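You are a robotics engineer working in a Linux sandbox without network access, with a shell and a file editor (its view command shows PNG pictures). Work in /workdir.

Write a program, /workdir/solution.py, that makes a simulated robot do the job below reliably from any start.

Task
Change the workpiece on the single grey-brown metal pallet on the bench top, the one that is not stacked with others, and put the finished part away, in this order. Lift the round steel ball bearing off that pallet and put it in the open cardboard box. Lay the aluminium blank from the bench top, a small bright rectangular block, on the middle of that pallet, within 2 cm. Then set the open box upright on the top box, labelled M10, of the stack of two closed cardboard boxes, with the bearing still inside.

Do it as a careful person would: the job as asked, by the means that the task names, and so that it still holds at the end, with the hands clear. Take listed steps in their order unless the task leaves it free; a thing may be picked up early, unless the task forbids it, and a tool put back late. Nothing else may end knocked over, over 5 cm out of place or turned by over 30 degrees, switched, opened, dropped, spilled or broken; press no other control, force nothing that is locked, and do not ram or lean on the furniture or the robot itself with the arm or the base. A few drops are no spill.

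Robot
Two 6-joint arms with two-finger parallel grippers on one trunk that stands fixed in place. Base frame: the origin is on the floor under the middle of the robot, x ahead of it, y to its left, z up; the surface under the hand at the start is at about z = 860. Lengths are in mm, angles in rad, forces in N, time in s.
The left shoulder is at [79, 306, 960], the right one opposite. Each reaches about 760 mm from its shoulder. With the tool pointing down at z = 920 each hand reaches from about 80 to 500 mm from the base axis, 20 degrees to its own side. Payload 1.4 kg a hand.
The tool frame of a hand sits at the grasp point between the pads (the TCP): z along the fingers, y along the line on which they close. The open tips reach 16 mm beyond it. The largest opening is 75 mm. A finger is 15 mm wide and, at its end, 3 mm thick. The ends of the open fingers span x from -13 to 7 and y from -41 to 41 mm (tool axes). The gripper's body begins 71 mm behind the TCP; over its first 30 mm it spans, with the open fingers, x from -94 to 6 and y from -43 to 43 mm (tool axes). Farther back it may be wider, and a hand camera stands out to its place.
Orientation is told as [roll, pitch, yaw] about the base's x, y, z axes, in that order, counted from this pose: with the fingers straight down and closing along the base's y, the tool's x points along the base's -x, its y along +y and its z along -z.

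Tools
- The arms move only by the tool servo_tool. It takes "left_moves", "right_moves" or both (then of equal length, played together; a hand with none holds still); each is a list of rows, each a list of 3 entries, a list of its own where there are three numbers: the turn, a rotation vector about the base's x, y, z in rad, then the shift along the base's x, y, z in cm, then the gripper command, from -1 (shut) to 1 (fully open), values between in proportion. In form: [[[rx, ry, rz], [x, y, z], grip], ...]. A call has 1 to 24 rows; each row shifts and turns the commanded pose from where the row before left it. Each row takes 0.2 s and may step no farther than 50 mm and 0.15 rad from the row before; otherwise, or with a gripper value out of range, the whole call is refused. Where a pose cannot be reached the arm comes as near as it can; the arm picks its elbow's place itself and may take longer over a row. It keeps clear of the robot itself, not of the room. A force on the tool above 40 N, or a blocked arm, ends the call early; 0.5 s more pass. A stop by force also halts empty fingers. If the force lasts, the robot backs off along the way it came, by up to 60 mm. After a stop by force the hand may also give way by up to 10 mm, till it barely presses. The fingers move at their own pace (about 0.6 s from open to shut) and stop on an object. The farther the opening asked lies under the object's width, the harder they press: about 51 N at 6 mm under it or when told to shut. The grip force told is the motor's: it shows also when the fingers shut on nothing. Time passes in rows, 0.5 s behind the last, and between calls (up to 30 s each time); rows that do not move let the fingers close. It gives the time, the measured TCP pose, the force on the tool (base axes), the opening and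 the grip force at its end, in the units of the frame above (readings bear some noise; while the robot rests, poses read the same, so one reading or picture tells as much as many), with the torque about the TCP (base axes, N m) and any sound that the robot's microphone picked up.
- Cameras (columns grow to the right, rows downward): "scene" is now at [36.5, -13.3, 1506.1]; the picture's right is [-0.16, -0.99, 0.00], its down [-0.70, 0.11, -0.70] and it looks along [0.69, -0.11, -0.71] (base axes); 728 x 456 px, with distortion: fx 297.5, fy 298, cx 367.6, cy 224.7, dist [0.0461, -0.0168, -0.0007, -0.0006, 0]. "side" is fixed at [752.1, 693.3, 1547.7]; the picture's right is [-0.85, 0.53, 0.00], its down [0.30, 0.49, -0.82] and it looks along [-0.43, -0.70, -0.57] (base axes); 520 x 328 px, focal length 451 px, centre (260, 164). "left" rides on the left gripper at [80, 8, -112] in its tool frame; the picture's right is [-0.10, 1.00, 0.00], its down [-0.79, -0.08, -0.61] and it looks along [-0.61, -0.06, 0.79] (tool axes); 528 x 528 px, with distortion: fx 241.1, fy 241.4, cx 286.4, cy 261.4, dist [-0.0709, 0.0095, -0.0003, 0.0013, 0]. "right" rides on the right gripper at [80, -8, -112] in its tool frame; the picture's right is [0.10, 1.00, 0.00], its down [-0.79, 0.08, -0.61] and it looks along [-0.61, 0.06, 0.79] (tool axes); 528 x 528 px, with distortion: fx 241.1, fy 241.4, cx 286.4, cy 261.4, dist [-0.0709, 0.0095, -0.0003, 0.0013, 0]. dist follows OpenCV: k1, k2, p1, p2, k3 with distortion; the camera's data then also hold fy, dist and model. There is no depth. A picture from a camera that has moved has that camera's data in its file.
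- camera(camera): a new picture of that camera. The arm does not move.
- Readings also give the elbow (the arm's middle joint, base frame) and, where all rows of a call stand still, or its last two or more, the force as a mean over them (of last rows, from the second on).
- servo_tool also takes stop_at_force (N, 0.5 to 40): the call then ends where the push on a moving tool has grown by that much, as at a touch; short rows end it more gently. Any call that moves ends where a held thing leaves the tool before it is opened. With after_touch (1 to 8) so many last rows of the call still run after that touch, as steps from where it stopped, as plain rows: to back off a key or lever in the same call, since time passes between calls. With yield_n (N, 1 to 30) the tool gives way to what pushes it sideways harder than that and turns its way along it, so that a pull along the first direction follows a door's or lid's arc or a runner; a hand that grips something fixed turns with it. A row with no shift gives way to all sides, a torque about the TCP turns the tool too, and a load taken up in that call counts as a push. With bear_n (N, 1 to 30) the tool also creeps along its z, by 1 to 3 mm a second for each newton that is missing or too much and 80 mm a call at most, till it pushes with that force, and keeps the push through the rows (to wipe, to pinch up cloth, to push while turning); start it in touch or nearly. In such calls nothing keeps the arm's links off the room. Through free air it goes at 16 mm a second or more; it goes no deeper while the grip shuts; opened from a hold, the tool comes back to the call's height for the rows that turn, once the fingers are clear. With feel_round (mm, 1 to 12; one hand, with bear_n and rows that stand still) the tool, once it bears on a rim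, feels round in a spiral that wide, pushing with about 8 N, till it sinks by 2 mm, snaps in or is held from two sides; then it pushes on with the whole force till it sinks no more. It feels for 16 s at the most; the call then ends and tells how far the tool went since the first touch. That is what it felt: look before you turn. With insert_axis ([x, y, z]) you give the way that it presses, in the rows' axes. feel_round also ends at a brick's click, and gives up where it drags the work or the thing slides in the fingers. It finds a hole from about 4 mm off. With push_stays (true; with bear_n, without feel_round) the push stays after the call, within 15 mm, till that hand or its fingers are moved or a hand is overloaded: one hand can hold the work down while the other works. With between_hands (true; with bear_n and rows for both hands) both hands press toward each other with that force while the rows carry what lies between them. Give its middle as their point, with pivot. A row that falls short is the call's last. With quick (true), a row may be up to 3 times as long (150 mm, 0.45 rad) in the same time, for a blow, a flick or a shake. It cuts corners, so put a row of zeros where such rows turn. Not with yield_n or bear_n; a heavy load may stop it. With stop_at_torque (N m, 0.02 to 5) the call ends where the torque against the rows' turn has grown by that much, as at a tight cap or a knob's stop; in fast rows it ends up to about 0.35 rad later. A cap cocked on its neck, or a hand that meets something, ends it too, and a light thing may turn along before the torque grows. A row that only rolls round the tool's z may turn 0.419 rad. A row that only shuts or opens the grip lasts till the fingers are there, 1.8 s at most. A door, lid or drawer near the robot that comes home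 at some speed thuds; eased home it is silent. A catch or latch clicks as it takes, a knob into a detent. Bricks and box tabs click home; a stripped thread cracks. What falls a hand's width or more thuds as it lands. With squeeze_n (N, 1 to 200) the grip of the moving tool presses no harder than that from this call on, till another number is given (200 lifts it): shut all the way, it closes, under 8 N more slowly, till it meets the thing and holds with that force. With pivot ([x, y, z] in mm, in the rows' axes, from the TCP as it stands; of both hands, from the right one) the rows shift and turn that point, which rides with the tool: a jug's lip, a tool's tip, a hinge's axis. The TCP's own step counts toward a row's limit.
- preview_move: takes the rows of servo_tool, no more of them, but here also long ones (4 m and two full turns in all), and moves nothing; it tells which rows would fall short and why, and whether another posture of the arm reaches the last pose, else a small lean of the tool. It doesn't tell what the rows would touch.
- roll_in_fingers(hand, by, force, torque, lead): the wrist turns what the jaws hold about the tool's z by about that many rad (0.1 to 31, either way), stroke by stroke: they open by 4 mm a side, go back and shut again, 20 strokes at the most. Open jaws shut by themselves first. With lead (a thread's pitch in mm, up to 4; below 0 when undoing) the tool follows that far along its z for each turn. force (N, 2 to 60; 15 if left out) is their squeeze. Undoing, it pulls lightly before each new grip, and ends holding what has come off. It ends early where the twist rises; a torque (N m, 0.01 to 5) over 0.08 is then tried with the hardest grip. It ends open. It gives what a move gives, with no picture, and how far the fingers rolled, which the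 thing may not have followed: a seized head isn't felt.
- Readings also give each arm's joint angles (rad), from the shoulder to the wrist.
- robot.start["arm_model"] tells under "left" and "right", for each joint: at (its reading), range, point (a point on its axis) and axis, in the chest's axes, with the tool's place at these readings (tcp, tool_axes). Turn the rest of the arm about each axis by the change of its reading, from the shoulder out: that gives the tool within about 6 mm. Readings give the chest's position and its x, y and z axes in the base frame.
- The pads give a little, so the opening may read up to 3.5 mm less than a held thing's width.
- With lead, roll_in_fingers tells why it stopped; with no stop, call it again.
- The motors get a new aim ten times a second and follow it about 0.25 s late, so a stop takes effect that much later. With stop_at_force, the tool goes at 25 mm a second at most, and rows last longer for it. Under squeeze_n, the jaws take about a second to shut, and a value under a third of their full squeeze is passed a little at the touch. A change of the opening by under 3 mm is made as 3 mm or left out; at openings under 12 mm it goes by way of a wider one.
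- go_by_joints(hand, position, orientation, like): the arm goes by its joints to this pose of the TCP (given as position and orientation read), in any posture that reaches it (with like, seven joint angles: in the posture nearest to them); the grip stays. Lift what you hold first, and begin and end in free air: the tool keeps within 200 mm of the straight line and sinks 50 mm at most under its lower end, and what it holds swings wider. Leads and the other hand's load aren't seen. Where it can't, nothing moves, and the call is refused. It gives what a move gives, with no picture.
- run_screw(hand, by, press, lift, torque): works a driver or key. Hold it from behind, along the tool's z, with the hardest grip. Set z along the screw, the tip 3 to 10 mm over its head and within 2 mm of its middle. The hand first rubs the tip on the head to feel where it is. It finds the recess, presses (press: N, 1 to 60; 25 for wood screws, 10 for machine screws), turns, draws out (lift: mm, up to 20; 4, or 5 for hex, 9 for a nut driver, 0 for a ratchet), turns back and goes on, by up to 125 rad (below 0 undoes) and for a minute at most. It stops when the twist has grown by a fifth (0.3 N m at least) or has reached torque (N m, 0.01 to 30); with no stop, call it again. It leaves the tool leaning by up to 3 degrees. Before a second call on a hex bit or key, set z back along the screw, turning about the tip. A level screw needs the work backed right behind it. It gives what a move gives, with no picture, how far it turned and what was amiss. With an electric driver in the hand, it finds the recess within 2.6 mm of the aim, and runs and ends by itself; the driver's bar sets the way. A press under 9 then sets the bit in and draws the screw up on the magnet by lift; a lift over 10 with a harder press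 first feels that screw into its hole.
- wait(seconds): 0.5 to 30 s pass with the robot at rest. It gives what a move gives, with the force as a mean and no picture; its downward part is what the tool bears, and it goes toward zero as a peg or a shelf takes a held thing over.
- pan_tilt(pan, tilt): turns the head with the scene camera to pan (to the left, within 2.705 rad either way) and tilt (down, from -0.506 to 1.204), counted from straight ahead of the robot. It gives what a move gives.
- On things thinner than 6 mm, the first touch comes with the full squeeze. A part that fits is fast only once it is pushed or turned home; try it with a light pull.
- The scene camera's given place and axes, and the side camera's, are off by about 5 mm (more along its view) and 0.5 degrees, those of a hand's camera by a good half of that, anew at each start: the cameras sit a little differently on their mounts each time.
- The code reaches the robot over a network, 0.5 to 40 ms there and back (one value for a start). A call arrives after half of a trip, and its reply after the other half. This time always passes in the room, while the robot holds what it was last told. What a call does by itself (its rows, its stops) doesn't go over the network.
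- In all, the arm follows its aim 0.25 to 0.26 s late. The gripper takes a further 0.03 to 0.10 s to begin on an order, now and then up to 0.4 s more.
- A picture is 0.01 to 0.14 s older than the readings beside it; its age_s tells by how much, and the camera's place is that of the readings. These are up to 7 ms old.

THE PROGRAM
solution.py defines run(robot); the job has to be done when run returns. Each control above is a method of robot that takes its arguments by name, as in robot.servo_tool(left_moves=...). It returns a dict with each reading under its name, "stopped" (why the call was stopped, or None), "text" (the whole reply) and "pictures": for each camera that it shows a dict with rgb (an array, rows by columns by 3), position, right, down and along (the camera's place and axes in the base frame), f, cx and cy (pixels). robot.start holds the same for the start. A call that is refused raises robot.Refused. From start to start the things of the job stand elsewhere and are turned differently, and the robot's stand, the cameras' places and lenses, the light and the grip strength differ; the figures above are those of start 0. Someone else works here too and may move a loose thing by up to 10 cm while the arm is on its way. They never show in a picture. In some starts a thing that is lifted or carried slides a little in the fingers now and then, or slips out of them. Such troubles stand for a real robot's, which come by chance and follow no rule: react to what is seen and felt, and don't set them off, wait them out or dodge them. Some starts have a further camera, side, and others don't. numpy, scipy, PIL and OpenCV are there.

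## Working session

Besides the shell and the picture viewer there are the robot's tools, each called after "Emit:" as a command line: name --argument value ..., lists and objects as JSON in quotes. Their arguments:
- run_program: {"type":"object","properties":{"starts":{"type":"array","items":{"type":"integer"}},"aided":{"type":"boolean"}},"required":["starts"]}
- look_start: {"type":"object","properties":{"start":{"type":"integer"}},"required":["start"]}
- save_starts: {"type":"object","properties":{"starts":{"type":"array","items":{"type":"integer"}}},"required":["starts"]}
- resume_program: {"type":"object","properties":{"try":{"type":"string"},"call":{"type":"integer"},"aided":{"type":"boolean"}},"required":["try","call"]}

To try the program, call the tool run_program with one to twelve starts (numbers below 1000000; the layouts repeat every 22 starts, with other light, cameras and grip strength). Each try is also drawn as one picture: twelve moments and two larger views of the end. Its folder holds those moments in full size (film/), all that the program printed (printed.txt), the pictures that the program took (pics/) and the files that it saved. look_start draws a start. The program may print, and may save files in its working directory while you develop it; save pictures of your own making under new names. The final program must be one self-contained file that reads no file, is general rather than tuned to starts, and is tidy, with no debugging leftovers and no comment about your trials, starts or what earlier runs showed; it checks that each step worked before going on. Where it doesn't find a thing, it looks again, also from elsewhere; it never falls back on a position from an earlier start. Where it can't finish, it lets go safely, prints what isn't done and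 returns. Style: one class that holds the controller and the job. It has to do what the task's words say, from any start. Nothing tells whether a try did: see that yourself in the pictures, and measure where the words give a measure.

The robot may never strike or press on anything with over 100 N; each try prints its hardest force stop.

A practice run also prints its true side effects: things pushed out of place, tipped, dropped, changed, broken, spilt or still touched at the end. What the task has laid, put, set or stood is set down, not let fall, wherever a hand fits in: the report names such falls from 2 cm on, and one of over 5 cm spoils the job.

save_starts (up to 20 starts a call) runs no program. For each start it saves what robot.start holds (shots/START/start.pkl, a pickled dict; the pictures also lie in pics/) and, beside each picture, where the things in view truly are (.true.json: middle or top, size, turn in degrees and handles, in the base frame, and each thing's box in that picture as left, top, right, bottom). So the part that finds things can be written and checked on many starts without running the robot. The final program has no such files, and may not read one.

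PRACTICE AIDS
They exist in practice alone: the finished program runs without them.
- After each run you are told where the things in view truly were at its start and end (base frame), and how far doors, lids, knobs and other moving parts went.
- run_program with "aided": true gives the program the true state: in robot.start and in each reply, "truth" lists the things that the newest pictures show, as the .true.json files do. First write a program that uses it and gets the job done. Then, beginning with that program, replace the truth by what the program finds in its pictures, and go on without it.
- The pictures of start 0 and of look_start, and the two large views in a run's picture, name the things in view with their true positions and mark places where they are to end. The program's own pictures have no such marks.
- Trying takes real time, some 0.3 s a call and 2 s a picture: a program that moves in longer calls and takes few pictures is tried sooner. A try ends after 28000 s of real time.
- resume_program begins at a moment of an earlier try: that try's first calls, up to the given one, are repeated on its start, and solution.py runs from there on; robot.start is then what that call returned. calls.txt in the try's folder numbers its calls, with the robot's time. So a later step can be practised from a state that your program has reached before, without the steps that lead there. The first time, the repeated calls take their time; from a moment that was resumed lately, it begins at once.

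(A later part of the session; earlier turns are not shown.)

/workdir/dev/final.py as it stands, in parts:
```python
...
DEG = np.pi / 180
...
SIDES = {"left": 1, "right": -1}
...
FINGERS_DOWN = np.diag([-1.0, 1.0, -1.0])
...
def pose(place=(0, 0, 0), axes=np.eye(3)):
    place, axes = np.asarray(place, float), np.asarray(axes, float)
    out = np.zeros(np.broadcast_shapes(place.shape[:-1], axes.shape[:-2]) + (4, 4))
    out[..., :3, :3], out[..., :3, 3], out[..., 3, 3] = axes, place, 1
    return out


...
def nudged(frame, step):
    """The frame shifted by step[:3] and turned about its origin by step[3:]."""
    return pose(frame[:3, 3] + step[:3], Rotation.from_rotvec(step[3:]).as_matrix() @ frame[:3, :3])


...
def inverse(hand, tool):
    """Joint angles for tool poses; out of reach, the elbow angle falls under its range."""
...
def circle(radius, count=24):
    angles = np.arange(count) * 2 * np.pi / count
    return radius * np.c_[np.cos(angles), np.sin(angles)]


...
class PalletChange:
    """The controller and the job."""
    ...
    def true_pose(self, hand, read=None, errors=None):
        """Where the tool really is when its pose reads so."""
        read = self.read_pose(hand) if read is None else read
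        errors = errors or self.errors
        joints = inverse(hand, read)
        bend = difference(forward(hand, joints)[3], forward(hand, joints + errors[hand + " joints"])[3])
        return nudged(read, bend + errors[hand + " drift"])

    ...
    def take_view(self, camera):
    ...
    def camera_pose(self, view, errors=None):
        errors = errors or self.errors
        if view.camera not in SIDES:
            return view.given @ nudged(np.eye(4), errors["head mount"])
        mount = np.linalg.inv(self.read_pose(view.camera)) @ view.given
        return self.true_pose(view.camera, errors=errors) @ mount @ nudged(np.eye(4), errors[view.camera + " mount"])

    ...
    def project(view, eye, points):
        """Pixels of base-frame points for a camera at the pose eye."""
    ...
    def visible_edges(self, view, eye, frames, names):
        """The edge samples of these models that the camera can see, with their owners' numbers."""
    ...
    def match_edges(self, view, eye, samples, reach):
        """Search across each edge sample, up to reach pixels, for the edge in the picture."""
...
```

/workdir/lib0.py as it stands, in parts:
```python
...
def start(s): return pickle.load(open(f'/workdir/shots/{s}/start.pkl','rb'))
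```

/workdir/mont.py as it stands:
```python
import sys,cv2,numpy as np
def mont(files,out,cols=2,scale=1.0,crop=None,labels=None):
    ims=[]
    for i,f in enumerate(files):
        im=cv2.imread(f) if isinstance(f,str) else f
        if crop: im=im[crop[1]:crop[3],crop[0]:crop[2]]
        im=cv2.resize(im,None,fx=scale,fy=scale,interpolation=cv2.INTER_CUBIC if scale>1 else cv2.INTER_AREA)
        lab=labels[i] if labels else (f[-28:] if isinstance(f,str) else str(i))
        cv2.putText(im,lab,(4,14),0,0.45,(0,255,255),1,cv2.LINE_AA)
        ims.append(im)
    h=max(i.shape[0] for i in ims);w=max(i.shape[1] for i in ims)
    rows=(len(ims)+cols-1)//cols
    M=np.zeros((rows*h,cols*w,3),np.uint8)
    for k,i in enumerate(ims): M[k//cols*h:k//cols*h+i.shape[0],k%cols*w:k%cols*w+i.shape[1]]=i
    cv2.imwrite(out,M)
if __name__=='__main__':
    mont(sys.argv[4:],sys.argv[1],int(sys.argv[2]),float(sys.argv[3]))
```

View /workdir/runs/007_start0/film.png

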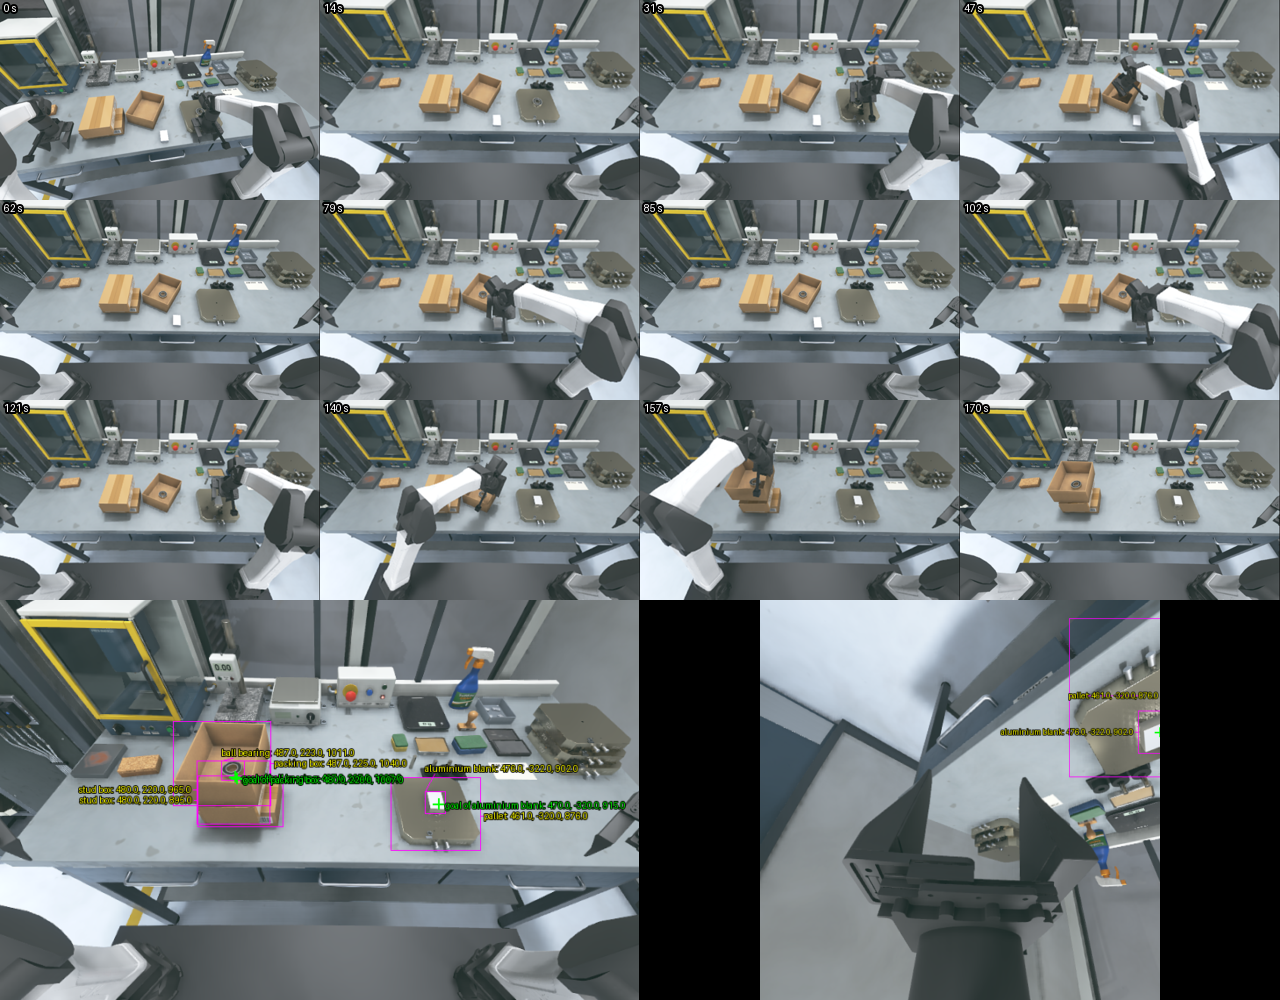

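```bash
cd /workdir/runs/007_start0; cut -c1-210 notes.txt | sed 's/  */ /g'
```

```text
 1 2.8 servo l 11 ask [-164.8 83.2 189.2] got [-164.6 86.3 185.2] at [ 210.2 493.1 1076. ] tilt 19 F [ 0.6 -0.5 -2.2] w 75.1 
 2 5.5 servo r 11 ask [ -96.4 -191.8 195.2] got [ -98.5 -191.4 194.4] at [ 207.9 -489.6 1079.2] tilt 20 F [-0.9 1.5 -3.1] w 75.1 
 2 5.5 WORK
 2 5.5 SURVEY
 4 6.6 look scene ('top box', 'box', 'pallet', 'blank', 'bearing') | 17 fits ; top 0.77/447 box 0.78/764 pal 0.86/288 bla 0.91/132 bea 0.97/90 | bea[10 -8 1] box[ 8 -4 0] bla[ 7 -5 0] pal[11 -9 0] top[
 4 6.6 PICK bearing
 5 13.7 servo r 1 ask [0. 0. 0.] got [ 0.1 -0.2 0.2] at [ 207.9 -489.8 1079.4] tilt 20 F [-1.4 1.3 -1.8] w 75.1 
 5 13.7 LOOK_OUT right
 6 18.6 servo r 22 ask [122.1 289.8 20.6] got [122. 288.5 20.8] at [ 329.9 -201.3 1100.2] tilt 30 F [-3.1 -0.6 -4.6] w 75.1 
 7 18.6 look right () | fin 0.92/407 top 0.88/399 box 0.81/904 pal 0.92/532 bla 0.86/254 bea 0.97/187 low 0.82/234 | bea[ 8 -7 1] box[ 6 -3 0] pal[ 8 -7 0] 0.9s
 8 24.4 servo r 22 ask [ 124. -116. -123.5] got [ 123.9 -115.1 -118.5] at [ 458.5 -325.5 985.4] tilt 33 F [-1.1 0.5 1.3] w 75.1 
 9 24.4 look right ('bearing',) | fin 0.93/407 box 0.86/610 pal 0.95/658 bea 0.95/277 | bea[ 7 -7 0] pal[ 6 -7 0] 0.2s
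 10 25.4 servo r 1 ask [-5.3 -5.5 -2.5] got [-3.9 -5.8 -5.1] at [ 456.2 -327.4 977.5] tilt 32 F [-1.6 0.6 0.2] w 75.1 
 11 26.1 servo r 1 ask [-1.4 0.3 2.6] got [-0.6 -0.4 -0.2] at [ 455.6 -327.8 977.3] tilt 32 F [ 0.4 -0.5 -0.1] w 75.1 
 12 26.8 servo r 1 ask [-0.8 0.7 2.8] got [-2.2 0.9 -0.3] at [ 453.4 -326.9 977.1] tilt 31 F [ 4.3 -0.3 1.1] w 75.1 
 13 27.5 servo r 1 ask [ 1.4 -0.2 3.1] got [0. 1.1 1. ] at [ 453.4 -325.8 978. ] tilt 32 F [-1.2 -0.2 -3.1] w 75.1 
 14 27.5 look right ('bearing',) | fin 0.90/407 box 0.87/572 pal 0.96/691 bea 0.96/264 | bea[ 7 -7 0] pal[ 6 -7 0] 0.1s
 15 28.7 servo r 3 ask [ 8.7 0.6 -32.3] got [ 9.7 -1.1 -22.2] at [ 463.2 -328.4 955.2] tilt 33 F [-0.3 0.3 2.1] w 75.1 
 16 29.4 servo r 1 ask [ -0.8 1.7 -10.2] got [-0.4 0.6 -9.7] at [ 462.8 -327.8 945.5] tilt 32 F [-0.7 -1.9 2. ] w 75.1 
 17 29.4 look right ('bearing',) | fin 0.91/407 box 0.89/517 pal 0.98/694 bea 0.96/279 | bea[ 7 -7 0] pal[ 6 -7 0] 0.1s
 18 30.9 servo r 4 ask [ 7.5 1.6 -35.6] got [ 9.7 1.8 -35.1] at [ 472.2 -326.5 910.6] tilt 32 F [-3.8 -0.3 0.9] w 75.1 
 19 31.6 servo r 1 ask [-2.1 -0.2 -0.6] got [-0.1 -0.2 0. ] at [ 472.1 -326.7 910.6] tilt 32 F [ 1.1 -0.3 2.5] w 75.1 
 20 32.3 servo r 1 ask [-2. -0. -0.6] got [0.1 0.2 0.1] at [ 472.2 -326.5 910.7] tilt 32 F [ 3. -0.6 3.3] w 75.1 
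 21 33.0 servo r 1 ask [-2.1 -0.2 -0.7] got [-0.6 -0.5 -0.5] at [ 471.6 -327. 910.2] tilt 33 F [ 4.1 -0.2 2.6] w 75.1 
 22 33.0 look right ('bearing',) | fin 0.90/407 box 0.91/344 pal 0.98/669 bea 0.95/294 | bea[ 8 -6 0] pal[ 6 -7 0] 0.1s
 22 33.0 GRASP right bearing 52
 23 34.6 servo r 1 ask [0. 0. 0.] got [-0.4 -0.5 -0.2] at [ 471.3 -326.6 910.3] tilt 33 F [ 3.6 -1.4 2.4] w 51.0 
 24 36.3 servo r 6 ask [-15.9 -0. 69.6] got [-28. 2.4 51.5] at [ 443.3 -324.3 961.8] tilt 28 F [ 0.5 1.2 -4.7] w 51.0 
 25 36.3 look right ('bearing',) | fin 0.83/371 box 0.90/600 pal 0.95/848 bea 0.94/277 | bea[ 8 -6 -1] tilt 4/5 pal[ 6 -7 0] 0.5s
 25 36.3 LAY box
 26 41.9 servo r 22 ask [101.4 300.4 21.3] got [103.4 295.7 27.5] at [546.5 -28.4 988.7] tilt 40 F [-1.3 -1.3 -2. ] w 51.0 
 27 42.6 servo r 1 ask [-0.8 5.1 -7.1] got [ 0.2 5.6 -4. ] at [546.7 -22.8 984.7] tilt 40 F [-4.5 -2.3 -1.6] w 51.0 
 28 42.6 look right ('box',) | fin 0.71/375 top 0.86/398 box 0.86/2471 bea 0.95/278 low 0.95/203 | bea[ 8 -2 0] tilt 8/8 box[ 4 -5 0] pal[ 5 -7 0] 0.7s
 29 42.6 look right ('bearing',) | fin 0.71/379 top 0.89/406 box 0.86/2472 bea 0.95/277 low 0.96/203 | bea[ 8 -1 0] tilt 8/8 pal[ 5 -7 0] 0.3s
 29 42.6 SET_DOWN right 864.3324748784904
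 29 42.6 TOUCH_DOWN right
 30 45.5 servo r 7 ask [ -3.6 -0.3 -81.2] got [ -5.1 1.3 -82.2] at [541.4 -23.3 902. ] tilt 33 F [-4.8 -3. -1.8] w 51.0 
 31 46.3 servo r 1 ask [ 1.6 -1.6 1.4] got [ 2.2 -0.9 1.4] at [543.5 -24.2 903.4] tilt 33 F [-6.5 -2.8 -3.2] w 51.0 
 32 47.2 servo r 2 ask [ -0.7 -0.8 -12. ] got [ -0.3 -0.8 -10.5] at [543.3 -25. 892.9] tilt 32 F [2.3 0.5 0.6] w 51.0 
 33 47.9 servo r 1 ask [ 0. 0. -3.] got [ 1. 0.4 -1.4] at [544.3 -24.6 891.5] tilt 32 F [3.6 1.6 0.5] w 51.0 
 34 48.6 servo r 1 ask [ 0. 0. -3.] got [-0.1 0.3 -2.1] at [544.2 -24.3 889.4] tilt 32 F [1.1 0.1 1.3] w 51.0 
 35 49.3 servo r 1 ask [ 0. 0. -3.] got [ 0.1 -0.4 -3.2] at [544.3 -24.7 886.2] tilt 32 F [0.6 0.4 1.3] w 51.0 
 36 50.0 servo r 1 ask [ 0. 0. -3.] got [-0.4 0.3 -3.1] at [543.9 -24.3 883.1] tilt 32 F [-5.3 -3. -0.7] w 51.0 
 37 50.8 servo r 1 ask [ 0. 0. -3.] got [ 1.1 0.8 -0.1] at [545. -23.5 883. ] tilt 33 F [3.6 0.9 2.9] w 51.0 
 38 51.5 servo r 1 ask [ 0. 0. -3.] got [ 0.8 -0.8 -0.4] at [545.9 -24.3 882.6] tilt 33 F [-4.2 -3.1 1.8] w 51.0 
 38 51.5 RELEASE right 864.3324748784904
 39 52.8 servo r 1 ask [0. 0. 0.] got [-0. -0.2 0.7] at [545.8 -24.5 883.3] tilt 33 F [ 0.7 -0.1 -0.4] w 64.0 
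 40 55.1 servo r 9 ask [ 0.8 -0. 101.3] got [ 1.4 2. 85.5] at [547.2 -22.5 968.8] tilt 39 F [8.4 3.5 0. ] w 64.0 
 41 55.1 look right ('bearing',) | fin 0.83/406 top 0.92/288 box 0.86/2633 bea 0.90/278 low 0.97/159 | bea[ 5 -5 1] pal[ 6 -7 0] 0.5s
 41 55.1 WORK
 41 55.1 SURVEY
 42 60.6 servo r 22 ask [-332.6 -473.3 110.9] got [-334.2 -469.5 116.7] at [ 211.9 -489.2 1084.8] tilt 20 F [ 0.4 0.9 -2.8] w 64.0 
 44 61.6 look scene ('top box', 'box', 'pallet', 'blank', 'bearing') | top 0.77/446 box 0.77/763 pal 0.86/288 bla 0.91/132 bea 0.96/79 low 0.89/252 | bea[ 5 -4 1] box[ 4 -4 0] bla[ 3 -4 0] pal[ 6 -8 0] t
 44 61.6 PICK blank
 45 62.6 servo r 1 ask [0. 0. 0.] got [0. 0. 0.] at [ 211.8 -489.2 1084.9] tilt 20 F [ 0.7 1. -2.3] w 64.0 
 46 67.6 servo r 22 ask [ 131.1 402.3 -135.5] got [ 130.6 395.1 -131.3] at [342.4 -94.1 953.7] tilt 24 F [-2.1 -1.9 1. ] w 64.0 
 47 68.3 servo r 1 ask [ 5.1 3.4 -3.6] got [ 5.2 3.8 -4.1] at [347.6 -90.2 949.6] tilt 24 F [-0.4 -2.5 0.4] w 64.0 
 48 68.3 look right ('blank',) | fin 0.91/402 top 0.93/169 box 0.85/657 pal 0.84/349 bla 0.91/314 low 0.93/274 | bla[ 3 -6 0] pal[ 6 -7 0] 0.6s
 49 70.3 servo r 4 ask [ 8.2 -0.6 -37.6] got [ 12.6 2.3 -32.3] at [359.4 -90.6 920.5] tilt 25 F [-0.2 0.4 2.6] w 64.0 
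 50 71.0 servo r 1 ask [-4.4 -2.8 -5.4] got [ -6.8 -3.8 -11.1] at [352.6 -94.4 909.4] tilt 24 F [-3.1 -0.2 -1.4] w 64.0 
 51 71.7 servo r 1 ask [2.5 1. 5.7] got [ 1.9 -1. 3.6] at [354.4 -95.4 913. ] tilt 24 F [-1.6 0. -2.3] w 64.0 
 52 72.4 servo r 1 ask [0.6 2. 2.1] got [0.1 1.8 1.5] at [354.5 -93.6 914.5] tilt 24 F [ 1.6 1.7 -0.1] w 64.0 
 53 72.4 look right ('blank',) | fin 0.90/403 top 0.93/139 box 0.85/385 pal 0.87/267 bla 0.91/347 low 0.93/228 | bla[ 3 -6 0] pal[ 6 -7 0] 0.1s
 54 73.7 servo r 3 ask [ 8. -0.3 -33.3] got [ 11. 4.2 -24.4] at [365.3 -89.4 889.1] tilt 25 F [0.3 0.8 1.6] w 64.0 
 55 74.4 servo r 1 ask [-3. -4.4 -9. ] got [-3.2 -5.3 -9. ] at [362.1 -94.7 880.1] tilt 24 F [-0.6 0.6 1.8] w 64.0 
 56 74.4 look right ('blank',) | fin 0.88/403 top 0.93/141 box 0.93/178 pal 0.92/207 bla 0.92/382 low 0.95/155 | bla[ 4 -7 0] pal[ 6 -7 0] 0.1s
 56 74.4 GRASP right blank 40
 57 76.0 servo r 1 ask [0. 0. 0.] got [ 0.1 0.1 -0.7] at [361.9 -94.3 880. ] tilt 24 F [0.1 0.1 2.4] w 39.7 
 58 78.1 servo r 6 ask [-14.5 1.4 70. ] got [-16.2 -3.1 59.2] at [345.7 -97.4 939.2] tilt 23 F [ 0.3 -0.2 -0.1] w 0.0 stopped in row 6 (right hand): the held thing left the tool; the commanded pose is 
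 58 78.1 SETBACK the right hand was stopped: stopped in row 6 (right hand): the held thing left the tool; the commanded pose is now the measured one
 58 78.1 RECOVER
 58 78.1 RELEASE right 860.1130016396297
 59 79.2 servo r 1 ask [0. 0. 0.] got [-0.1 -0.2 -0. ] at [345.6 -97.6 939.2] tilt 23 F [0.1 0. 0. ] w 75.1 
 59 79.2 WORK
 59 79.2 SURVEY
 60 84.2 servo r 22 ask [-131.2 -396. 141.2] got [-136.4 -390.9 141.4] at [ 209.2 -488.5 1080.7] tilt 20 F [-1.8 4. -5.6] w 75.1 
 62 85.2 look scene ('top box', 'box', 'pallet', 'blank', 'bearing') | top 0.76/447 box 0.77/763 pal 0.85/288 bla 0.86/134 bea 0.96/79 low 0.89/252 | bea[ 5 -4 1] box[ 4 -4 0] bla[ 2 -5 0] pal[ 6 -8 0] t
 62 85.2 PICK blank
 63 86.5 servo r 1 ask [0. 0. 0.] got [ 0. -0.1 0.1] at [ 208.7 -488.6 1080.8] tilt 20 F [ 0.1 0.2 -0.2] w 64.0 
 64 91.5 servo r 22 ask [ 120.2 397.6 -130.9] got [ 122.4 391.5 -130.8] at [331.1 -97.2 950. ] tilt 23 F [-3.6 -4.2 -1.7] w 64.0 
 65 91.5 look right ('blank',) | fin 0.91/403 top 0.93/188 box 0.83/592 pal 0.86/336 bla 0.91/311 low 0.94/267 | bla[ 3 -7 0] pal[ 6 -8 0] 0.6s
 66 93.0 servo r 2 ask [ 2.2 0.2 -0.2] got [5.4 2.5 1.5] at [336.7 -94.9 952.1] tilt 25 F [0.3 0.7 0.3] w 64.0 
 67 93.7 servo r 1 ask [-3.2 -2.3 -1.7] got [-1.9 -2.3 -3.3] at [334.8 -97.2 948.9] tilt 24 F [ 0.7 0.7 -0.3] w 64.0 
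 68 93.7 look right ('blank',) | fin 0.91/404 top 0.94/185 box 0.79/674 pal 0.90/344 bla 0.91/319 low 0.95/262 | bla[ 3 -7 0] pal[ 6 -7 0] 0.1s
 69 94.9 servo r 3 ask [ 6.4 -0.5 -33.3] got [ 5.1 -1. -29.1] at [339.9 -98.3 919.8] tilt 25 F [-0.1 0.2 2.7] w 64.0 
 70 95.6 servo r 1 ask [ 1.3 0.6 -4.3] got [ 0.4 -0.3 -6.7] at [340.3 -98.6 913.2] tilt 24 F [-3. -1.9 -0.2] w 64.0 
 71 96.4 servo r 1 ask [0.9 0.9 2.4] got [ 0.7 -0.1 0.6] at [341. -98.7 913.7] tilt 24 F [1.2 1.7 0.5] w 64.0 
 72 97.1 servo r 1 ask [0.2 1. 1.8] got [0. 1.4 0.9] at [341. -97.3 914.6] tilt 24 F [-4.8 -3.6 -1.9] w 64.0 
 73 97.1 look right ('blank',) | fin 0.91/404 top 0.92/137 box 0.81/341 pal 0.88/264 bla 0.92/348 low 0.96/249 | bla[ 2 -7 0] pal[ 6 -7 0] 0.2s
 74 98.4 servo r 3 ask [ 8. 0.1 -33. ] got [ 10.2 1.7 -27. ] at [350.6 -95.3 886.5] tilt 25 F [-0.8 0.9 1.6] w 64.0 
 75 99.1 servo r 1 ask [-2.2 -1.5 -6. ] got [-2.1 -1.1 -7.1] at [348.5 -96.4 879.4] tilt 24 F [-2.1 -0.4 1.7] w 64.0 
 76 99.1 look right ('blank',) | fin 0.91/404 top 0.95/112 box 0.91/127 pal 0.91/206 bla 0.93/384 low 0.97/209 | bla[ 4 -7 0] pal[ 6 -7 0] 0.1s
 76 99.1 GRASP right blank 40
 77 100.3 servo r 1 ask [0. 0. 0.] got [0.2 0.2 0.1] at [348.9 -96.4 879.8] tilt 24 F [0.4 0.7 1.5] w 39.4 
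 78 102.3 servo r 7 ask [-15.4 -0.9 70.7] got [-19.6 -5.7 56.9] at [ 329.2 -102.1 936.7] tilt 22 F [ 0.1 -0.4 -2.8] w 39.4 
 79 102.3 look right ('blank',) | fin 0.84/340 top 0.89/253 box 0.77/297 pal 0.89/358 bla 0.94/242 low 0.97/264 | bla[ 2 -7 2] tilt 3/3 pal[ 6 -7 0] 0.6s
 79 102.3 LAY pallet
 80 107.9 servo r 22 ask [ 143.8 -224.8 9.6] got [ 138.8 -218.8 15.1] at [ 468.6 -321.6 951.6] tilt 25 F [ 2.3 -0.2 -1. ] w 39.4 
 81 108.6 servo r 1 ask [ 2.4 -5.1 -6.1] got [ 2.9 -2.8 -4.4] at [ 471.5 -324.4 947.2] tilt 25 F [ 1.1 -0.6 0.8] w 39.4 
 82 108.6 look right ('pallet',) | fin 0.81/353 box 0.88/481 pal 0.97/605 bla 0.96/288 | box[ 4 -6 1] bla[ 4 -7 1] tilt 0/2 pal[ 5 -8 0] low[ 6 -2 -1] 0.4s
 83 109.7 servo r 1 ask [-3.4 -5.1 -1. ] got [-1.4 -4.9 -3.9] at [ 471.4 -326.7 942.6] tilt 25 F [ 8.7 -0.7 0.5] w 39.4 
 84 110.4 servo r 1 ask [-2. -0.2 3. ] got [-0.7 -0.3 0.3] at [ 470.7 -327. 942.9] tilt 25 F [ 5.2 0.6 -0.7] w 39.4 
 85 111.2 servo r 1 ask [-1.3 0.1 2.7] got [-2.2 -1.1 3.2] at [ 468.5 -328.1 946.1] tilt 26 F [ 2.9 0.2 -1.1] w 39.4 
 86 111.2 look right ('pallet',) | fin 0.81/357 box 0.87/447 pal 0.98/552 bla 0.96/279 | box[ 4 -6 1] bla[ 4 -7 1] pal[ 4 -8 0] low[ 6 -2 -1] 0.4s
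 87 111.2 look right ('blank',) | fin 0.81/360 box 0.87/447 pal 0.98/552 bla 0.97/281 | box[ 3 -6 1] bla[ 5 -7 -1] tilt 3/1 pal[ 4 -8 0] low[ 6 -2 -1] 0.3s
 87 111.2 SET_DOWN right 892.1433742347533
 87 111.2 TOUCH_DOWN right
 88 112.8 servo r 2 ask [ -0.7 0.6 -11.8] got [-3. 0.3 -7.7] at [ 465.1 -327.9 938.2] tilt 24 F [-5. 0.2 -2.4] w 39.4 
 89 113.5 servo r 1 ask [ 2.3 0.3 -4. ] got [ 1.3 -0.2 -4.1] at [ 466.4 -328.1 934. ] tilt 23 F [-4.4 0.8 -1.7] w 39.4 
 90 114.2 servo r 1 ask [ 1. 0.5 -11.8] got [ 5.7 -0.1 -7.3] at [ 472.1 -328.1 926.7] tilt 23 F [-0.7 1. 0.5] w 39.4 
 91 114.9 servo r 1 ask [ 0. 0. -3.] got [-0.8 -0.1 -2.4] at [ 471.4 -328.2 924.3] tilt 23 F [ 1. -0.1 1.5] w 39.4 
 92 115.7 servo r 1 ask [ 0. 0. -3.] got [-1. -0.3 -3.7] at [ 470.4 -328.5 920.6] tilt 23 F [0.4 0.6 0.1] w 39.4 
 93 116.4 servo r 1 ask [ 0. 0. -3.] got [ 0.4 0. -1.4] at [ 470.8 -328.5 919.2] tilt 23 F [0.6 0.7 0.9] w 39.4 
 94 117.1 servo r 1 ask [ 0. 0. -3.] got [ 0.1 -0.4 -3.9] at [ 470.9 -328.9 915.3] tilt 23 F [0.5 0.7 0.2] w 39.4 
 95 117.8 servo r 1 ask [ 0. 0. -3.] got [ 1.8 0.1 -0.5] at [ 472.7 -328.8 914.8] tilt 24 F [ 2.9 -1.2 2.6] w 39.4 
 96 118.5 servo r 1 ask [ 0. 0. -3.] got [ 1.7 -0.4 -0.5] at [ 474.4 -329.2 914.2] tilt 24 F [3. 0. 4.3] w 39.4 
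 96 118.5 RELEASE right 892.1433742347533
 97 119.9 servo r 1 ask [0. 0. 0.] got [0.1 0.7 0.5] at [ 474.5 -328.5 914.7] tilt 24 F [-0.2 0.2 0.9] w 74.5 
 98 121.0 servo r 3 ask [-6.3 0.4 31.2] got [-8.4 0.1 18. ] at [ 466.1 -328.4 932.7] tilt 25 F [ 0.6 0. -1.9] w 74.5 
 99 121.0 look right ('blank',) | fin 0.84/408 box 0.91/412 pal 0.98/615 bla 0.96/351 | box[ 3 -6 1] bla[ 5 -7 0] pal[ 4 -7 0] low[ 6 -2 -1] 0.4s
 99 121.0 WORK
 99 121.0 SURVEY
100 126.3 servo r 22 ask [-255.1 -164. 147.3] got [-255.3 -162.1 152.7] at [ 210.7 -490.7 1085.2] tilt 21 F [-2.2 2.8 -3.8] w 74.5 
102 127.4 look scene ('top box', 'box', 'pallet', 'blank', 'bearing') | top 0.76/446 box 0.77/764 pal 0.86/288 bla 0.73/124 bea 0.96/79 low 0.89/252 | bea[ 5 -5 1] box[ 4 -4 1] bla[ 4 -8 0] pal[ 5 -9 0] t
102 127.4 MOVE_BOX top box
103 128.6 servo l 1 ask [0. 0. 0.] got [0. 0.1 0. ] at [ 210.6 493.2 1078.9] tilt 20 F [-0.2 -0.7 -0.2] w 44.0 
103 128.6 LOOK_OUT left
104 133.5 servo l 22 ask [ 119.4 -293.2 51.1] got [ 116.7 -292.2 50.5] at [ 327.3 201. 1129.4] tilt 35 F [-1. 2.1 -0.2] w 44.0 
105 133.5 look left () | fin 0.78/396 top 0.93/688 box 0.79/881 pal 0.83/278 bla 0.83/133 bea 0.82/70 low 0.94/386 | bla[ 4 -8 0] pal[ 5 -8 0] 1.0s
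106 139.5 servo l 22 ask [ 152.4 -258.2 -170.9] got [ 153.6 -261.6 -164.9] at [482.3 -66.9 978.9] tilt 40 F [-7.9 5.7 -2.3] w 44.0 
107 139.5 look left ('box',) | fin 0.85/398 box 0.88/1727 pal 0.91/431 bla 0.84/257 bea 0.93/254 | box[ 4 -5 1] bla[ 4 -8 0] pal[ 5 -7 0] 0.5s
108 140.8 servo l 1 ask [ 2.7 -1.9 7. ] got [ 4.2 -4.5 7.2] at [483.1 -73.6 976.9] tilt 41 F [-2.4 2.9 -1.3] w 44.0 
109 141.5 servo l 1 ask [-1.7 2.7 -0. ] got [-0.9 1.4 -0.9] at [482.3 -72.2 976. ] tilt 40 F [-4.9 5. -2.1] w 44.0 
110 141.5 look left ('box',) | fin 0.84/398 box 0.88/1743 pal 0.90/444 bla 0.85/264 bea 0.92/262 | box[ 4 -6 1] bla[ 4 -8 0] pal[ 5 -7 0] 0.1s
111 143.4 servo l 6 ask [ 30.6 -14.3 -61.1] got [ 26.2 -13.8 -59.5] at [508.1 -86.5 916.7] tilt 40 F [-4.1 2.1 -0.2] w 44.0 
112 144.1 servo l 1 ask [ 4.5 -0.6 -1.9] got [ 6.2 -2. -0.6] at [514.2 -88.5 916.2] tilt 40 F [-5.8 4.4 -1.1] w 44.0 
113 144.8 servo l 1 ask [-1.8 1.5 -1.3] got [-0.5 0.7 -3.6] at [513.7 -87.8 912.6] tilt 40 F [-3.4 3.1 -0.4] w 44.0 
114 145.5 servo l 1 ask [-1.2 0.8 2.3] got [-1.4 1.2 -0.6] at [512.4 -86.7 911.9] tilt 39 F [-8.6 7.8 -2.5] w 44.0 
115 145.5 look left ('box',) | fin 0.79/239 box 0.87/1065 pal 0.82/309 bla 0.83/310 | box[ 4 -6 1] bla[ 4 -8 0] pal[ 5 -7 0] 0.2s
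116 146.4 servo l 1 ask [ 2.2 -0.1 3.7] got [ 1.7 -0.4 5.4] at [512.3 -87.3 916.5] tilt 40 F [-2.8 2.2 -1.4] w 44.0 
117 146.4 look left ('box',) | fin 0.81/342 box 0.94/1270 pal 0.87/314 bla 0.81/310 | box[ 4 -5 1] bla[ 4 -8 0] pal[ 6 -7 0] 0.2s
117 146.4 GRASP left box 4.0
118 148.1 servo l 1 ask [0. 0. 0.] got [0.1 0.2 0.1] at [512. -87.3 916.6] tilt 40 F [-0.1 -0.8 0.5] w 3.2 
119 149.0 servo l 2 ask [ 0.1 -0.1 18. ] got [-4.9 3.1 7.4] at [507.1 -84.2 924. ] tilt 38 F [-11.8 9.7 -5.5] w 3.2 
120 149.0 look left ('box',) | fin 0.64/226 box 0.95/1124 pal 0.95/333 bla 0.80/299 | box[ 2 -4 2] tilt 2/2 bla[ 4 -9 0] pal[ 6 -6 0] 0.5s
121 154.3 servo l 21 ask [-23.2 218.1 160. ] got [-16.2 217.9 155.8] at [ 490.5 133.6 1080.2] tilt 39 F [-3.6 0.2 -5.7] w 3.2 
122 154.3 look left ('box',) | fin 0.56/354 box 0.56/1658 | box[ 2 -5 2] bla[ 4 -8 0] pal[ 6 -6 0] 0.4s
123 155.6 servo l 2 ask [-8.1 8.1 -1.5] got [-7.5 9.1 -0.4] at [ 481.5 144.7 1082.3] tilt 39 F [ 5.9 -1.7 1.2] w 3.2 
124 155.6 look left ('box',) | fin 0.66/318 box 0.69/1626 pal 0.97/41 bea 0.87/191 | bea[ 1 -7 1] box[ 1 -6 3] bla[ 5 -8 0] 0.5s
125 156.8 servo l 1 ask [ 2.7 0.6 -1.2] got [-1. 0.4 4.7] at [ 480.7 141.3 1088.8] tilt 39 F [-5.1 1.3 -5.2] w 3.2 
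126 157.5 servo l 1 ask [ 3.7 0.2 -6. ] got [ 4.9 0.2 -5.7] at [ 485.6 141.4 1083. ] tilt 38 F [-5.1 2.1 -6. ] w 3.2 
126 157.5 SET_DOWN left 1000.6045031376619
126 157.5 TOUCH_DOWN left
127 158.2 servo l 1 ask [-1.1 -0. -0.5] got [-0.3 -0.4 0. ] at [ 485.3 141. 1083. ] tilt 38 F [-3.9 2.4 -4.7] w 3.2 
128 159.1 servo l 2 ask [ -0.9 0.4 -12.6] got [ 1. -0.5 -15.3] at [ 486.2 140.5 1067.7] tilt 37 F [ 5.7 -3.1 3. ] w 3.2 
129 159.9 servo l 1 ask [ 0. 0. -3.] got [ 0.9 0.4 -1.2] at [ 487.1 141. 1066.5] tilt 37 F [ 5.4 -2.9 3.6] w 3.2 
130 160.6 servo l 1 ask [ 0. 0. -3.] got [-0.3 0.2 -0.4] at [ 486.8 141.2 1066.2] tilt 38 F [ 4.8 -2.5 4.3] w 3.2 
130 160.6 RELEASE left 1000.6045031376619
131 161.5 servo l 1 ask [0. 0. 0.] got [ 1.1 1.8 -0.1] at [ 487.9 143. 1066. ] tilt 38 F [ 3.1 -2.2 1.6] w 43.7 
132 163.4 servo l 7 ask [-48.2 -1.1 53.5] got [-43.9 -1.4 50. ] at [ 444. 141.5 1116.1] tilt 38 F [ 3. -1.4 -0.5] w 43.7 
133 163.4 look left ('box',) | fin 0.87/402 box 0.84/1721 pal 0.90/94 bea 0.92/249 low 0.97/132 | box[ 1 -5 1] bla[ 5 -8 0] 0.5s
133 163.4 WORK
133 163.4 SURVEY
134 168.9 servo l 22 ask [-230.5 330.6 -31.7] got [-240.9 347.3 -26.5] at [ 204.7 490.2 1087.9] tilt 21 F [-1.6 -4. -7.1] w 43.7 
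136 169.9 look scene ('top box', 'box', 'pallet', 'blank', 'bearing') | top 0.68/244 box 0.78/956 pal 0.87/288 bla 0.74/124 bea 0.96/98 low 0.85/254 | bea[ 5 -2 1] box[ 5 -2 1] bla[ 4 -8 0] pal[ 5 -8 0] t
```

```bash
cd /workdir/dev; cat > t_fric.py <<'EOF'
import sys,glob,pickle,time
exec(compile(open('final.py').read(),'final.py','exec'))
sys.path.insert(0,'..'); from lib0 import truth,start
np.set_printoptions(precision=1,suppress=True,linewidth=170)
def rp(r,h): return pose(r[h+'_position'],Rotation.from_euler('xyz',r[h+'_orientation']).as_matrix()@FINGERS_DOWN)
def series(run_,h):
    s=int(run_.split('start')[1]); L=pickle.load(open(run_+'/log.pkl','rb'))['log']
    cmd=None; out=[]; 
    for name,k,r in L:
        if name!='servo_tool': continue
        if h+'_moves' not in k:
            if cmd is None: cmd=rp(r,h)
            continue
        if cmd is None: cmd=rp(start(s),h)
        qs=[inverse(h,cmd)]
        for rot,sh,g in k[h+'_moves']: cmd=nudged(cmd,np.r_[np.array(sh)*10,rot]); qs.append(inverse(h,cmd))
        if r['stopped']: cmd=rp(r,h)
        out.append((np.array(qs),inverse(h,rp(r,h)),r))
    return out
if __name__=='__main__':
  for h in('right','left'):
    S=series(sys.argv[1],h); prev=None
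    for qs,q,r in S[:int(sys.argv[2])]:
        if prev is not None: print(h[0],len(qs)-1,'dq',(qs[-1]-qs[0])/DEG,'lag',(qs[-1]-q)/DEG,'w%d'%r[h+'_gripper_width'])
        prev=q
EOF
python t_fric.py ../runs/007_start0 32 | sed 's/  */ /g'
```

```text
r 1 dq [0. 0. 0. 0. 0. 0.] lag [ 0.1 0.4 -0.4 0.1 0.4 -0.1] w75
r 22 dq [70.8 2.4 -4.4 -7.8 2.8 3.5] lag [ 0. 0.2 -0.1 -0.4 0.2 0.6] w75
r 22 dq [-22.5 15.3 14.9 -33.2 0.2 -2. ] lag [-0.1 0.4 0.4 -0.5 0.1 -0.3] w75
r 1 dq [-0.9 -0.3 0.6 0.6 0.1 -0.2] lag [-0.1 0.1 0.2 0.1 0.1 -0.2] w75
r 1 dq [ 0. -0.4 -0.2 0.6 0. 0.1] lag [ 0. -0.2 0. 0.5 0.1 -0. ] w75
r 1 dq [ 0.1 -0.3 -0.2 0.4 0. 0.1] lag [-0. -0.5 -0.3 0.4 0.2 0. ] w75
r 1 dq [-0.1 -0.2 -0.3 -0.1 0.1 0.1] lag [-0.2 -0.6 -0.5 0.3 0.3 0.2] w75
r 3 dq [ 0.2 2.4 4.9 -7.6 0.1 0.1] lag [ 0. 0.3 0.5 -0.5 0.3 0.1] w75
r 1 dq [ 0.2 1. 0.8 -0.8 0. -0.2] lag [ 0.2 0.7 0. 0. 0.3 -0. ] w75
r 4 dq [ 0.3 4.1 3.2 -6.7 -0.1 -0.2] lag [ 0.2 0.4 0.5 -0.2 0. -0.2] w75
r 1 dq [ 0.1 -0.4 0.6 -0.2 -0.3 -0.2] lag [ 0.2 0. 1.1 -0.4 -0.1 -0.5] w75
r 1 dq [-0. -0.3 0.6 -0.2 -0.1 -0.2] lag [ 0.1 -0.3 1.6 -0.5 -0. -0.4] w75
r 1 dq [-0.1 -0.3 0.5 -0.1 0. 0.1] lag [ 0.2 -0.2 1.3 0.3 -0.1 -0.3] w75
r 1 dq [0. 0. 0. 0. 0. 0.] lag [ 0.1 0.1 0.9 0.7 0.3 -0.3] w51
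r 6 dq [-0.4 -5.9 -9.6 16.4 0.6 0.4] lag [-0.1 -1. -0.9 -0.1 0.3 0.1] w51
r 22 dq [ 30.2 35.1 -49.9 6. 14.8 16.9] lag [ 0.1 0.2 -0.6 -1. 0.9 0.5] w51
r 1 dq [ 0.6 0.7 0.2 -0.5 -0.3 0.6] lag [ 0.2 0.2 -0.1 -1.1 0.6 0.5] w51
r 7 dq [ 0.9 6.6 3.6 -2.7 -2.4 0.7] lag [ 0.1 0.2 -0.7 -0.5 -0.1 0.3] w51
r 1 dq [-0. 0.1 -0.5 0.4 -0.8 -0.3] lag [ 0.1 0.1 -0.5 -0.5 -0.3 0.1] w51
r 2 dq [ 0. -0.1 2.8 -2.6 -0.2 -0.2] lag [ 0. -0. -0. -0.9 0. 0.1] w51
r 1 dq [ 0. 0.1 0.6 -0.6 0. 0. ] lag [ 0.1 -0.1 0.5 -1.1 -0. 0. ] w51
r 1 dq [ 0. 0.1 0.6 -0.6 0. 0. ] lag [ 0. -0.1 0.7 -1.3 -0. 0.1] w51
r 1 dq [ 0. 0.1 0.5 -0.6 0. 0. ] lag [ 0.1 0.1 0.3 -1. -0. 0.1] w51
r 1 dq [ 0. 0.1 0.5 -0.6 0. 0. ] lag [ 0. 0.2 0.1 -0.9 -0. 0.1] w51
r 1 dq [ 0. 0.1 0.5 -0.6 0. 0. ] lag [-0. 0.2 0.6 -1.1 -0. 0.1] w51
r 1 dq [ 0. 0.1 0.5 -0.6 0. 0. ] lag [ 0.1 0.4 0.7 -1.3 -0. 0.1] w51
r 1 dq [0. 0. 0. 0. 0. 0.] lag [ 0.1 0.5 0.8 -1.4 -0. 0. ] w64
r 9 dq [-0.9 -7.4 -7.2 7.9 2.7 -0.8] lag [-0.2 -0.8 -0.1 0.1 0.6 -0.2] w64
r 22 dq [-79.8 -52.8 34.4 35.5 -15.2 -17.6] lag [-0.4 -0.3 -0.5 0.2 0. 0.9] w64
r 1 dq [0. 0. 0. 0. 0. 0.] lag [-0.4 -0.3 -0.5 0.2 0. 0.9] w64
r 22 dq [ 92.9 18.8 13.5 -30.3 -17.9 -43.3] lag [ 0.3 0.4 -0.3 -0.6 -0.8 -0.2] w64
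l 1 dq [0. 0. 0. 0. 0. 0.] lag [ 0. -0.7 0.3 0.2 -0.6 0.1] w44
l 22 dq [-71.3 0.4 -8.5 -6.9 -3.1 -2.7] lag [-0.6 0.6 -0.7 -0.2 -0.1 0.2] w44
l 22 dq [-22.2 53. -26.9 -27. 10.5 15.8] lag [-0.4 0.8 -0.8 -0.7 0.1 0.4] w44
l 1 dq [ 0.1 0.5 -2.3 1.1 -0. 0.6] lag [-0.3 0.5 -0.5 -0.2 -0.1 0.5] w44
l 1 dq [ 0.2 -0.3 0.3 0.5 -0.2 0.1] lag [-0.2 0.1 -0.1 -0.2 -0.4 0.4] w44
l 6 dq [ 1.1 10. -3.9 -6. -1. -0.8] lag [ 0.2 1.3 -1.8 0.2 -0.7 -0.3] w44
l 1 dq [ 0.3 1.3 -1.9 0.4 -0.4 -0.7] lag [ 0.2 0.8 -0.8 -0.1 -1.1 -0.6] w44
l 1 dq [ 0.1 -0.5 1.1 -0.3 -0.4 -0.4] lag [ 0.2 0.6 -0.9 0.5 -0.8 -0.4] w44
l 1 dq [-0.1 -0.3 -0.1 0.5 0.3 0.3] lag [ 0.1 0.1 -0.4 0. -0.6 -0.2] w44
l 1 dq [ 0.2 0.1 -0.9 0.4 -0.1 0.2] lag [ 0.1 0.2 -0.3 -0.2 -0.2 0.1] w44
l 1 dq [0. 0. 0. 0. 0. 0.] lag [ 0.1 0.3 -0.4 -0.1 -0.3 0. ] w3
l 2 dq [-0. 0.7 -5.5 4.7 0. 0. ] lag [ 0.1 0.1 -1.7 -0.6 -0. 0. ] w3
l 21 dq [ 17.3 -30.4 13.2 17.8 7.8 7.7] lag [-0.2 -1.6 -0.2 -1.3 0.7 -0.3] w3
l 2 dq [ 1.5 -3.7 5.7 -2.6 -3.3 -2.4] lag [-0.1 -1.5 -0.1 -1.2 0.2 -0.6] w3
l 1 dq [ 0.1 2.3 -3.5 2.6 0.3 0.5] lag [-0. 0.3 -1.8 -0.2 0.4 -0.1] w3
l 1 dq [ 0.1 1.8 -1.7 1. 0.3 0.5] lag [-0.1 -0.1 -1. -0.6 0.7 -0. ] w3
l 1 dq [-0.1 -0.4 0.8 -0.4 0.2 0.1] lag [-0.2 -0.5 -0.3 -0.9 0.9 0.1] w3
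l 2 dq [-0.1 -1.7 5.6 -3.9 0.2 0.2] lag [-0.1 -1.6 0.8 -1.5 0.8 0.2] w3
l 1 dq [ 0. -0.3 1.1 -0.8 0. 0. ] lag [-0.2 -1.5 1. -1.5 0.7 0.2] w3
l 1 dq [ 0. -0.3 1.1 -0.8 0. 0. ] lag [-0.1 -1. 0.7 -1.1 0.6 0.1] w3
l 1 dq [0. 0. 0. 0. 0. 0.] lag [-0.1 -0.9 0.3 -0.7 -0.1 0.1] w43
l 7 dq [-2.5 -4.9 -6.9 12.7 0.5 2.2] lag [-0.4 -1.1 -0.5 0.5 -0. 0.5] w43
l 22 dq [ 75.1 -25. 30.5 10.5 -13. -21. ] lag [ 0.2 -0.1 -0.4 0.4 -0.8 -0.3] w43
```

```bash
cd /workdir/dev; cat > rp.py <<'EOF'
import sys,glob,pickle,time,copy
exec(compile(open('/workdir/dev/final.py').read(),'final.py','exec'))
sys.path.insert(0,'/workdir'); from lib0 import truth,start
from mont import mont
np.set_printoptions(precision=2,suppress=True,linewidth=170)
class Fake:
    def __init__(s,st): s.start=st; s.rep=st
    def camera(s,camera): return s.rep
def load(run_):
    d=glob.glob('/workdir/runs/%s*'%run_)[0]; return pickle.load(open(d+'/log.pkl','rb'))
def at(D,call,when='after'):
    sn=[s for s in D['snaps'] if s['call']==call][0]; st=copy.deepcopy(sn[when])
    rob=Fake(st['readings']); rob.rep=sn['rep']; J=PalletChange(rob)
    for k,v in st.items(): setattr(J,k,v)
    return J,sn
def overlay(J,v,names=None):
    im=v.rgb[...,::-1].copy(); eye=J.camera_pose(v); fr=dict(J.things); names=list(names or J.things)
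    if v.camera in SIDES: fr['fingers']=J.true_pose(v.camera); names=['fingers']+names
    if names:
      S,o=J.visible_edges(v,eye,fr,names)
      if len(S):
        m=J.match_edges(v,eye,S,3); tol=0.6+0.3*np.linalg.norm(m.pull,axis=1)
        for u,d,c,t in zip(J.project(v,eye,S[:,0]),m.miss,m.clarity,tol): cv2.circle(im,tuple((u*8).astype(int)),9,(0,255,0) if abs(d)<1.3*t and c>0 else (0,0,255),-1,cv2.LINE_AA,3)
    cs,_=cv2.findContours(v.covered.astype(np.uint8),cv2.RETR_LIST,cv2.CHAIN_APPROX_NONE); cv2.drawContours(im,cs,-1,(255,200,0),1)
    return im
if __name__=='__main__':
    ims=[];labs=[]
    for a in sys.argv[3:]:
        r,cs=a.split(':'); D=load(r)
        for c in cs.split(','):
            J,sn=at(D,int(c)); ims.append(overlay(J,J.take_view(sn['camera']))); labs.append(r+':'+c)
    mont(ims,'/workdir/v/a.png',int(sys.argv[1]),float(sys.argv[2]),labels=labs)
EOF
python rp.py 3 1.0 007:115,120,122,124,133,28
```

```text
(no output)
```

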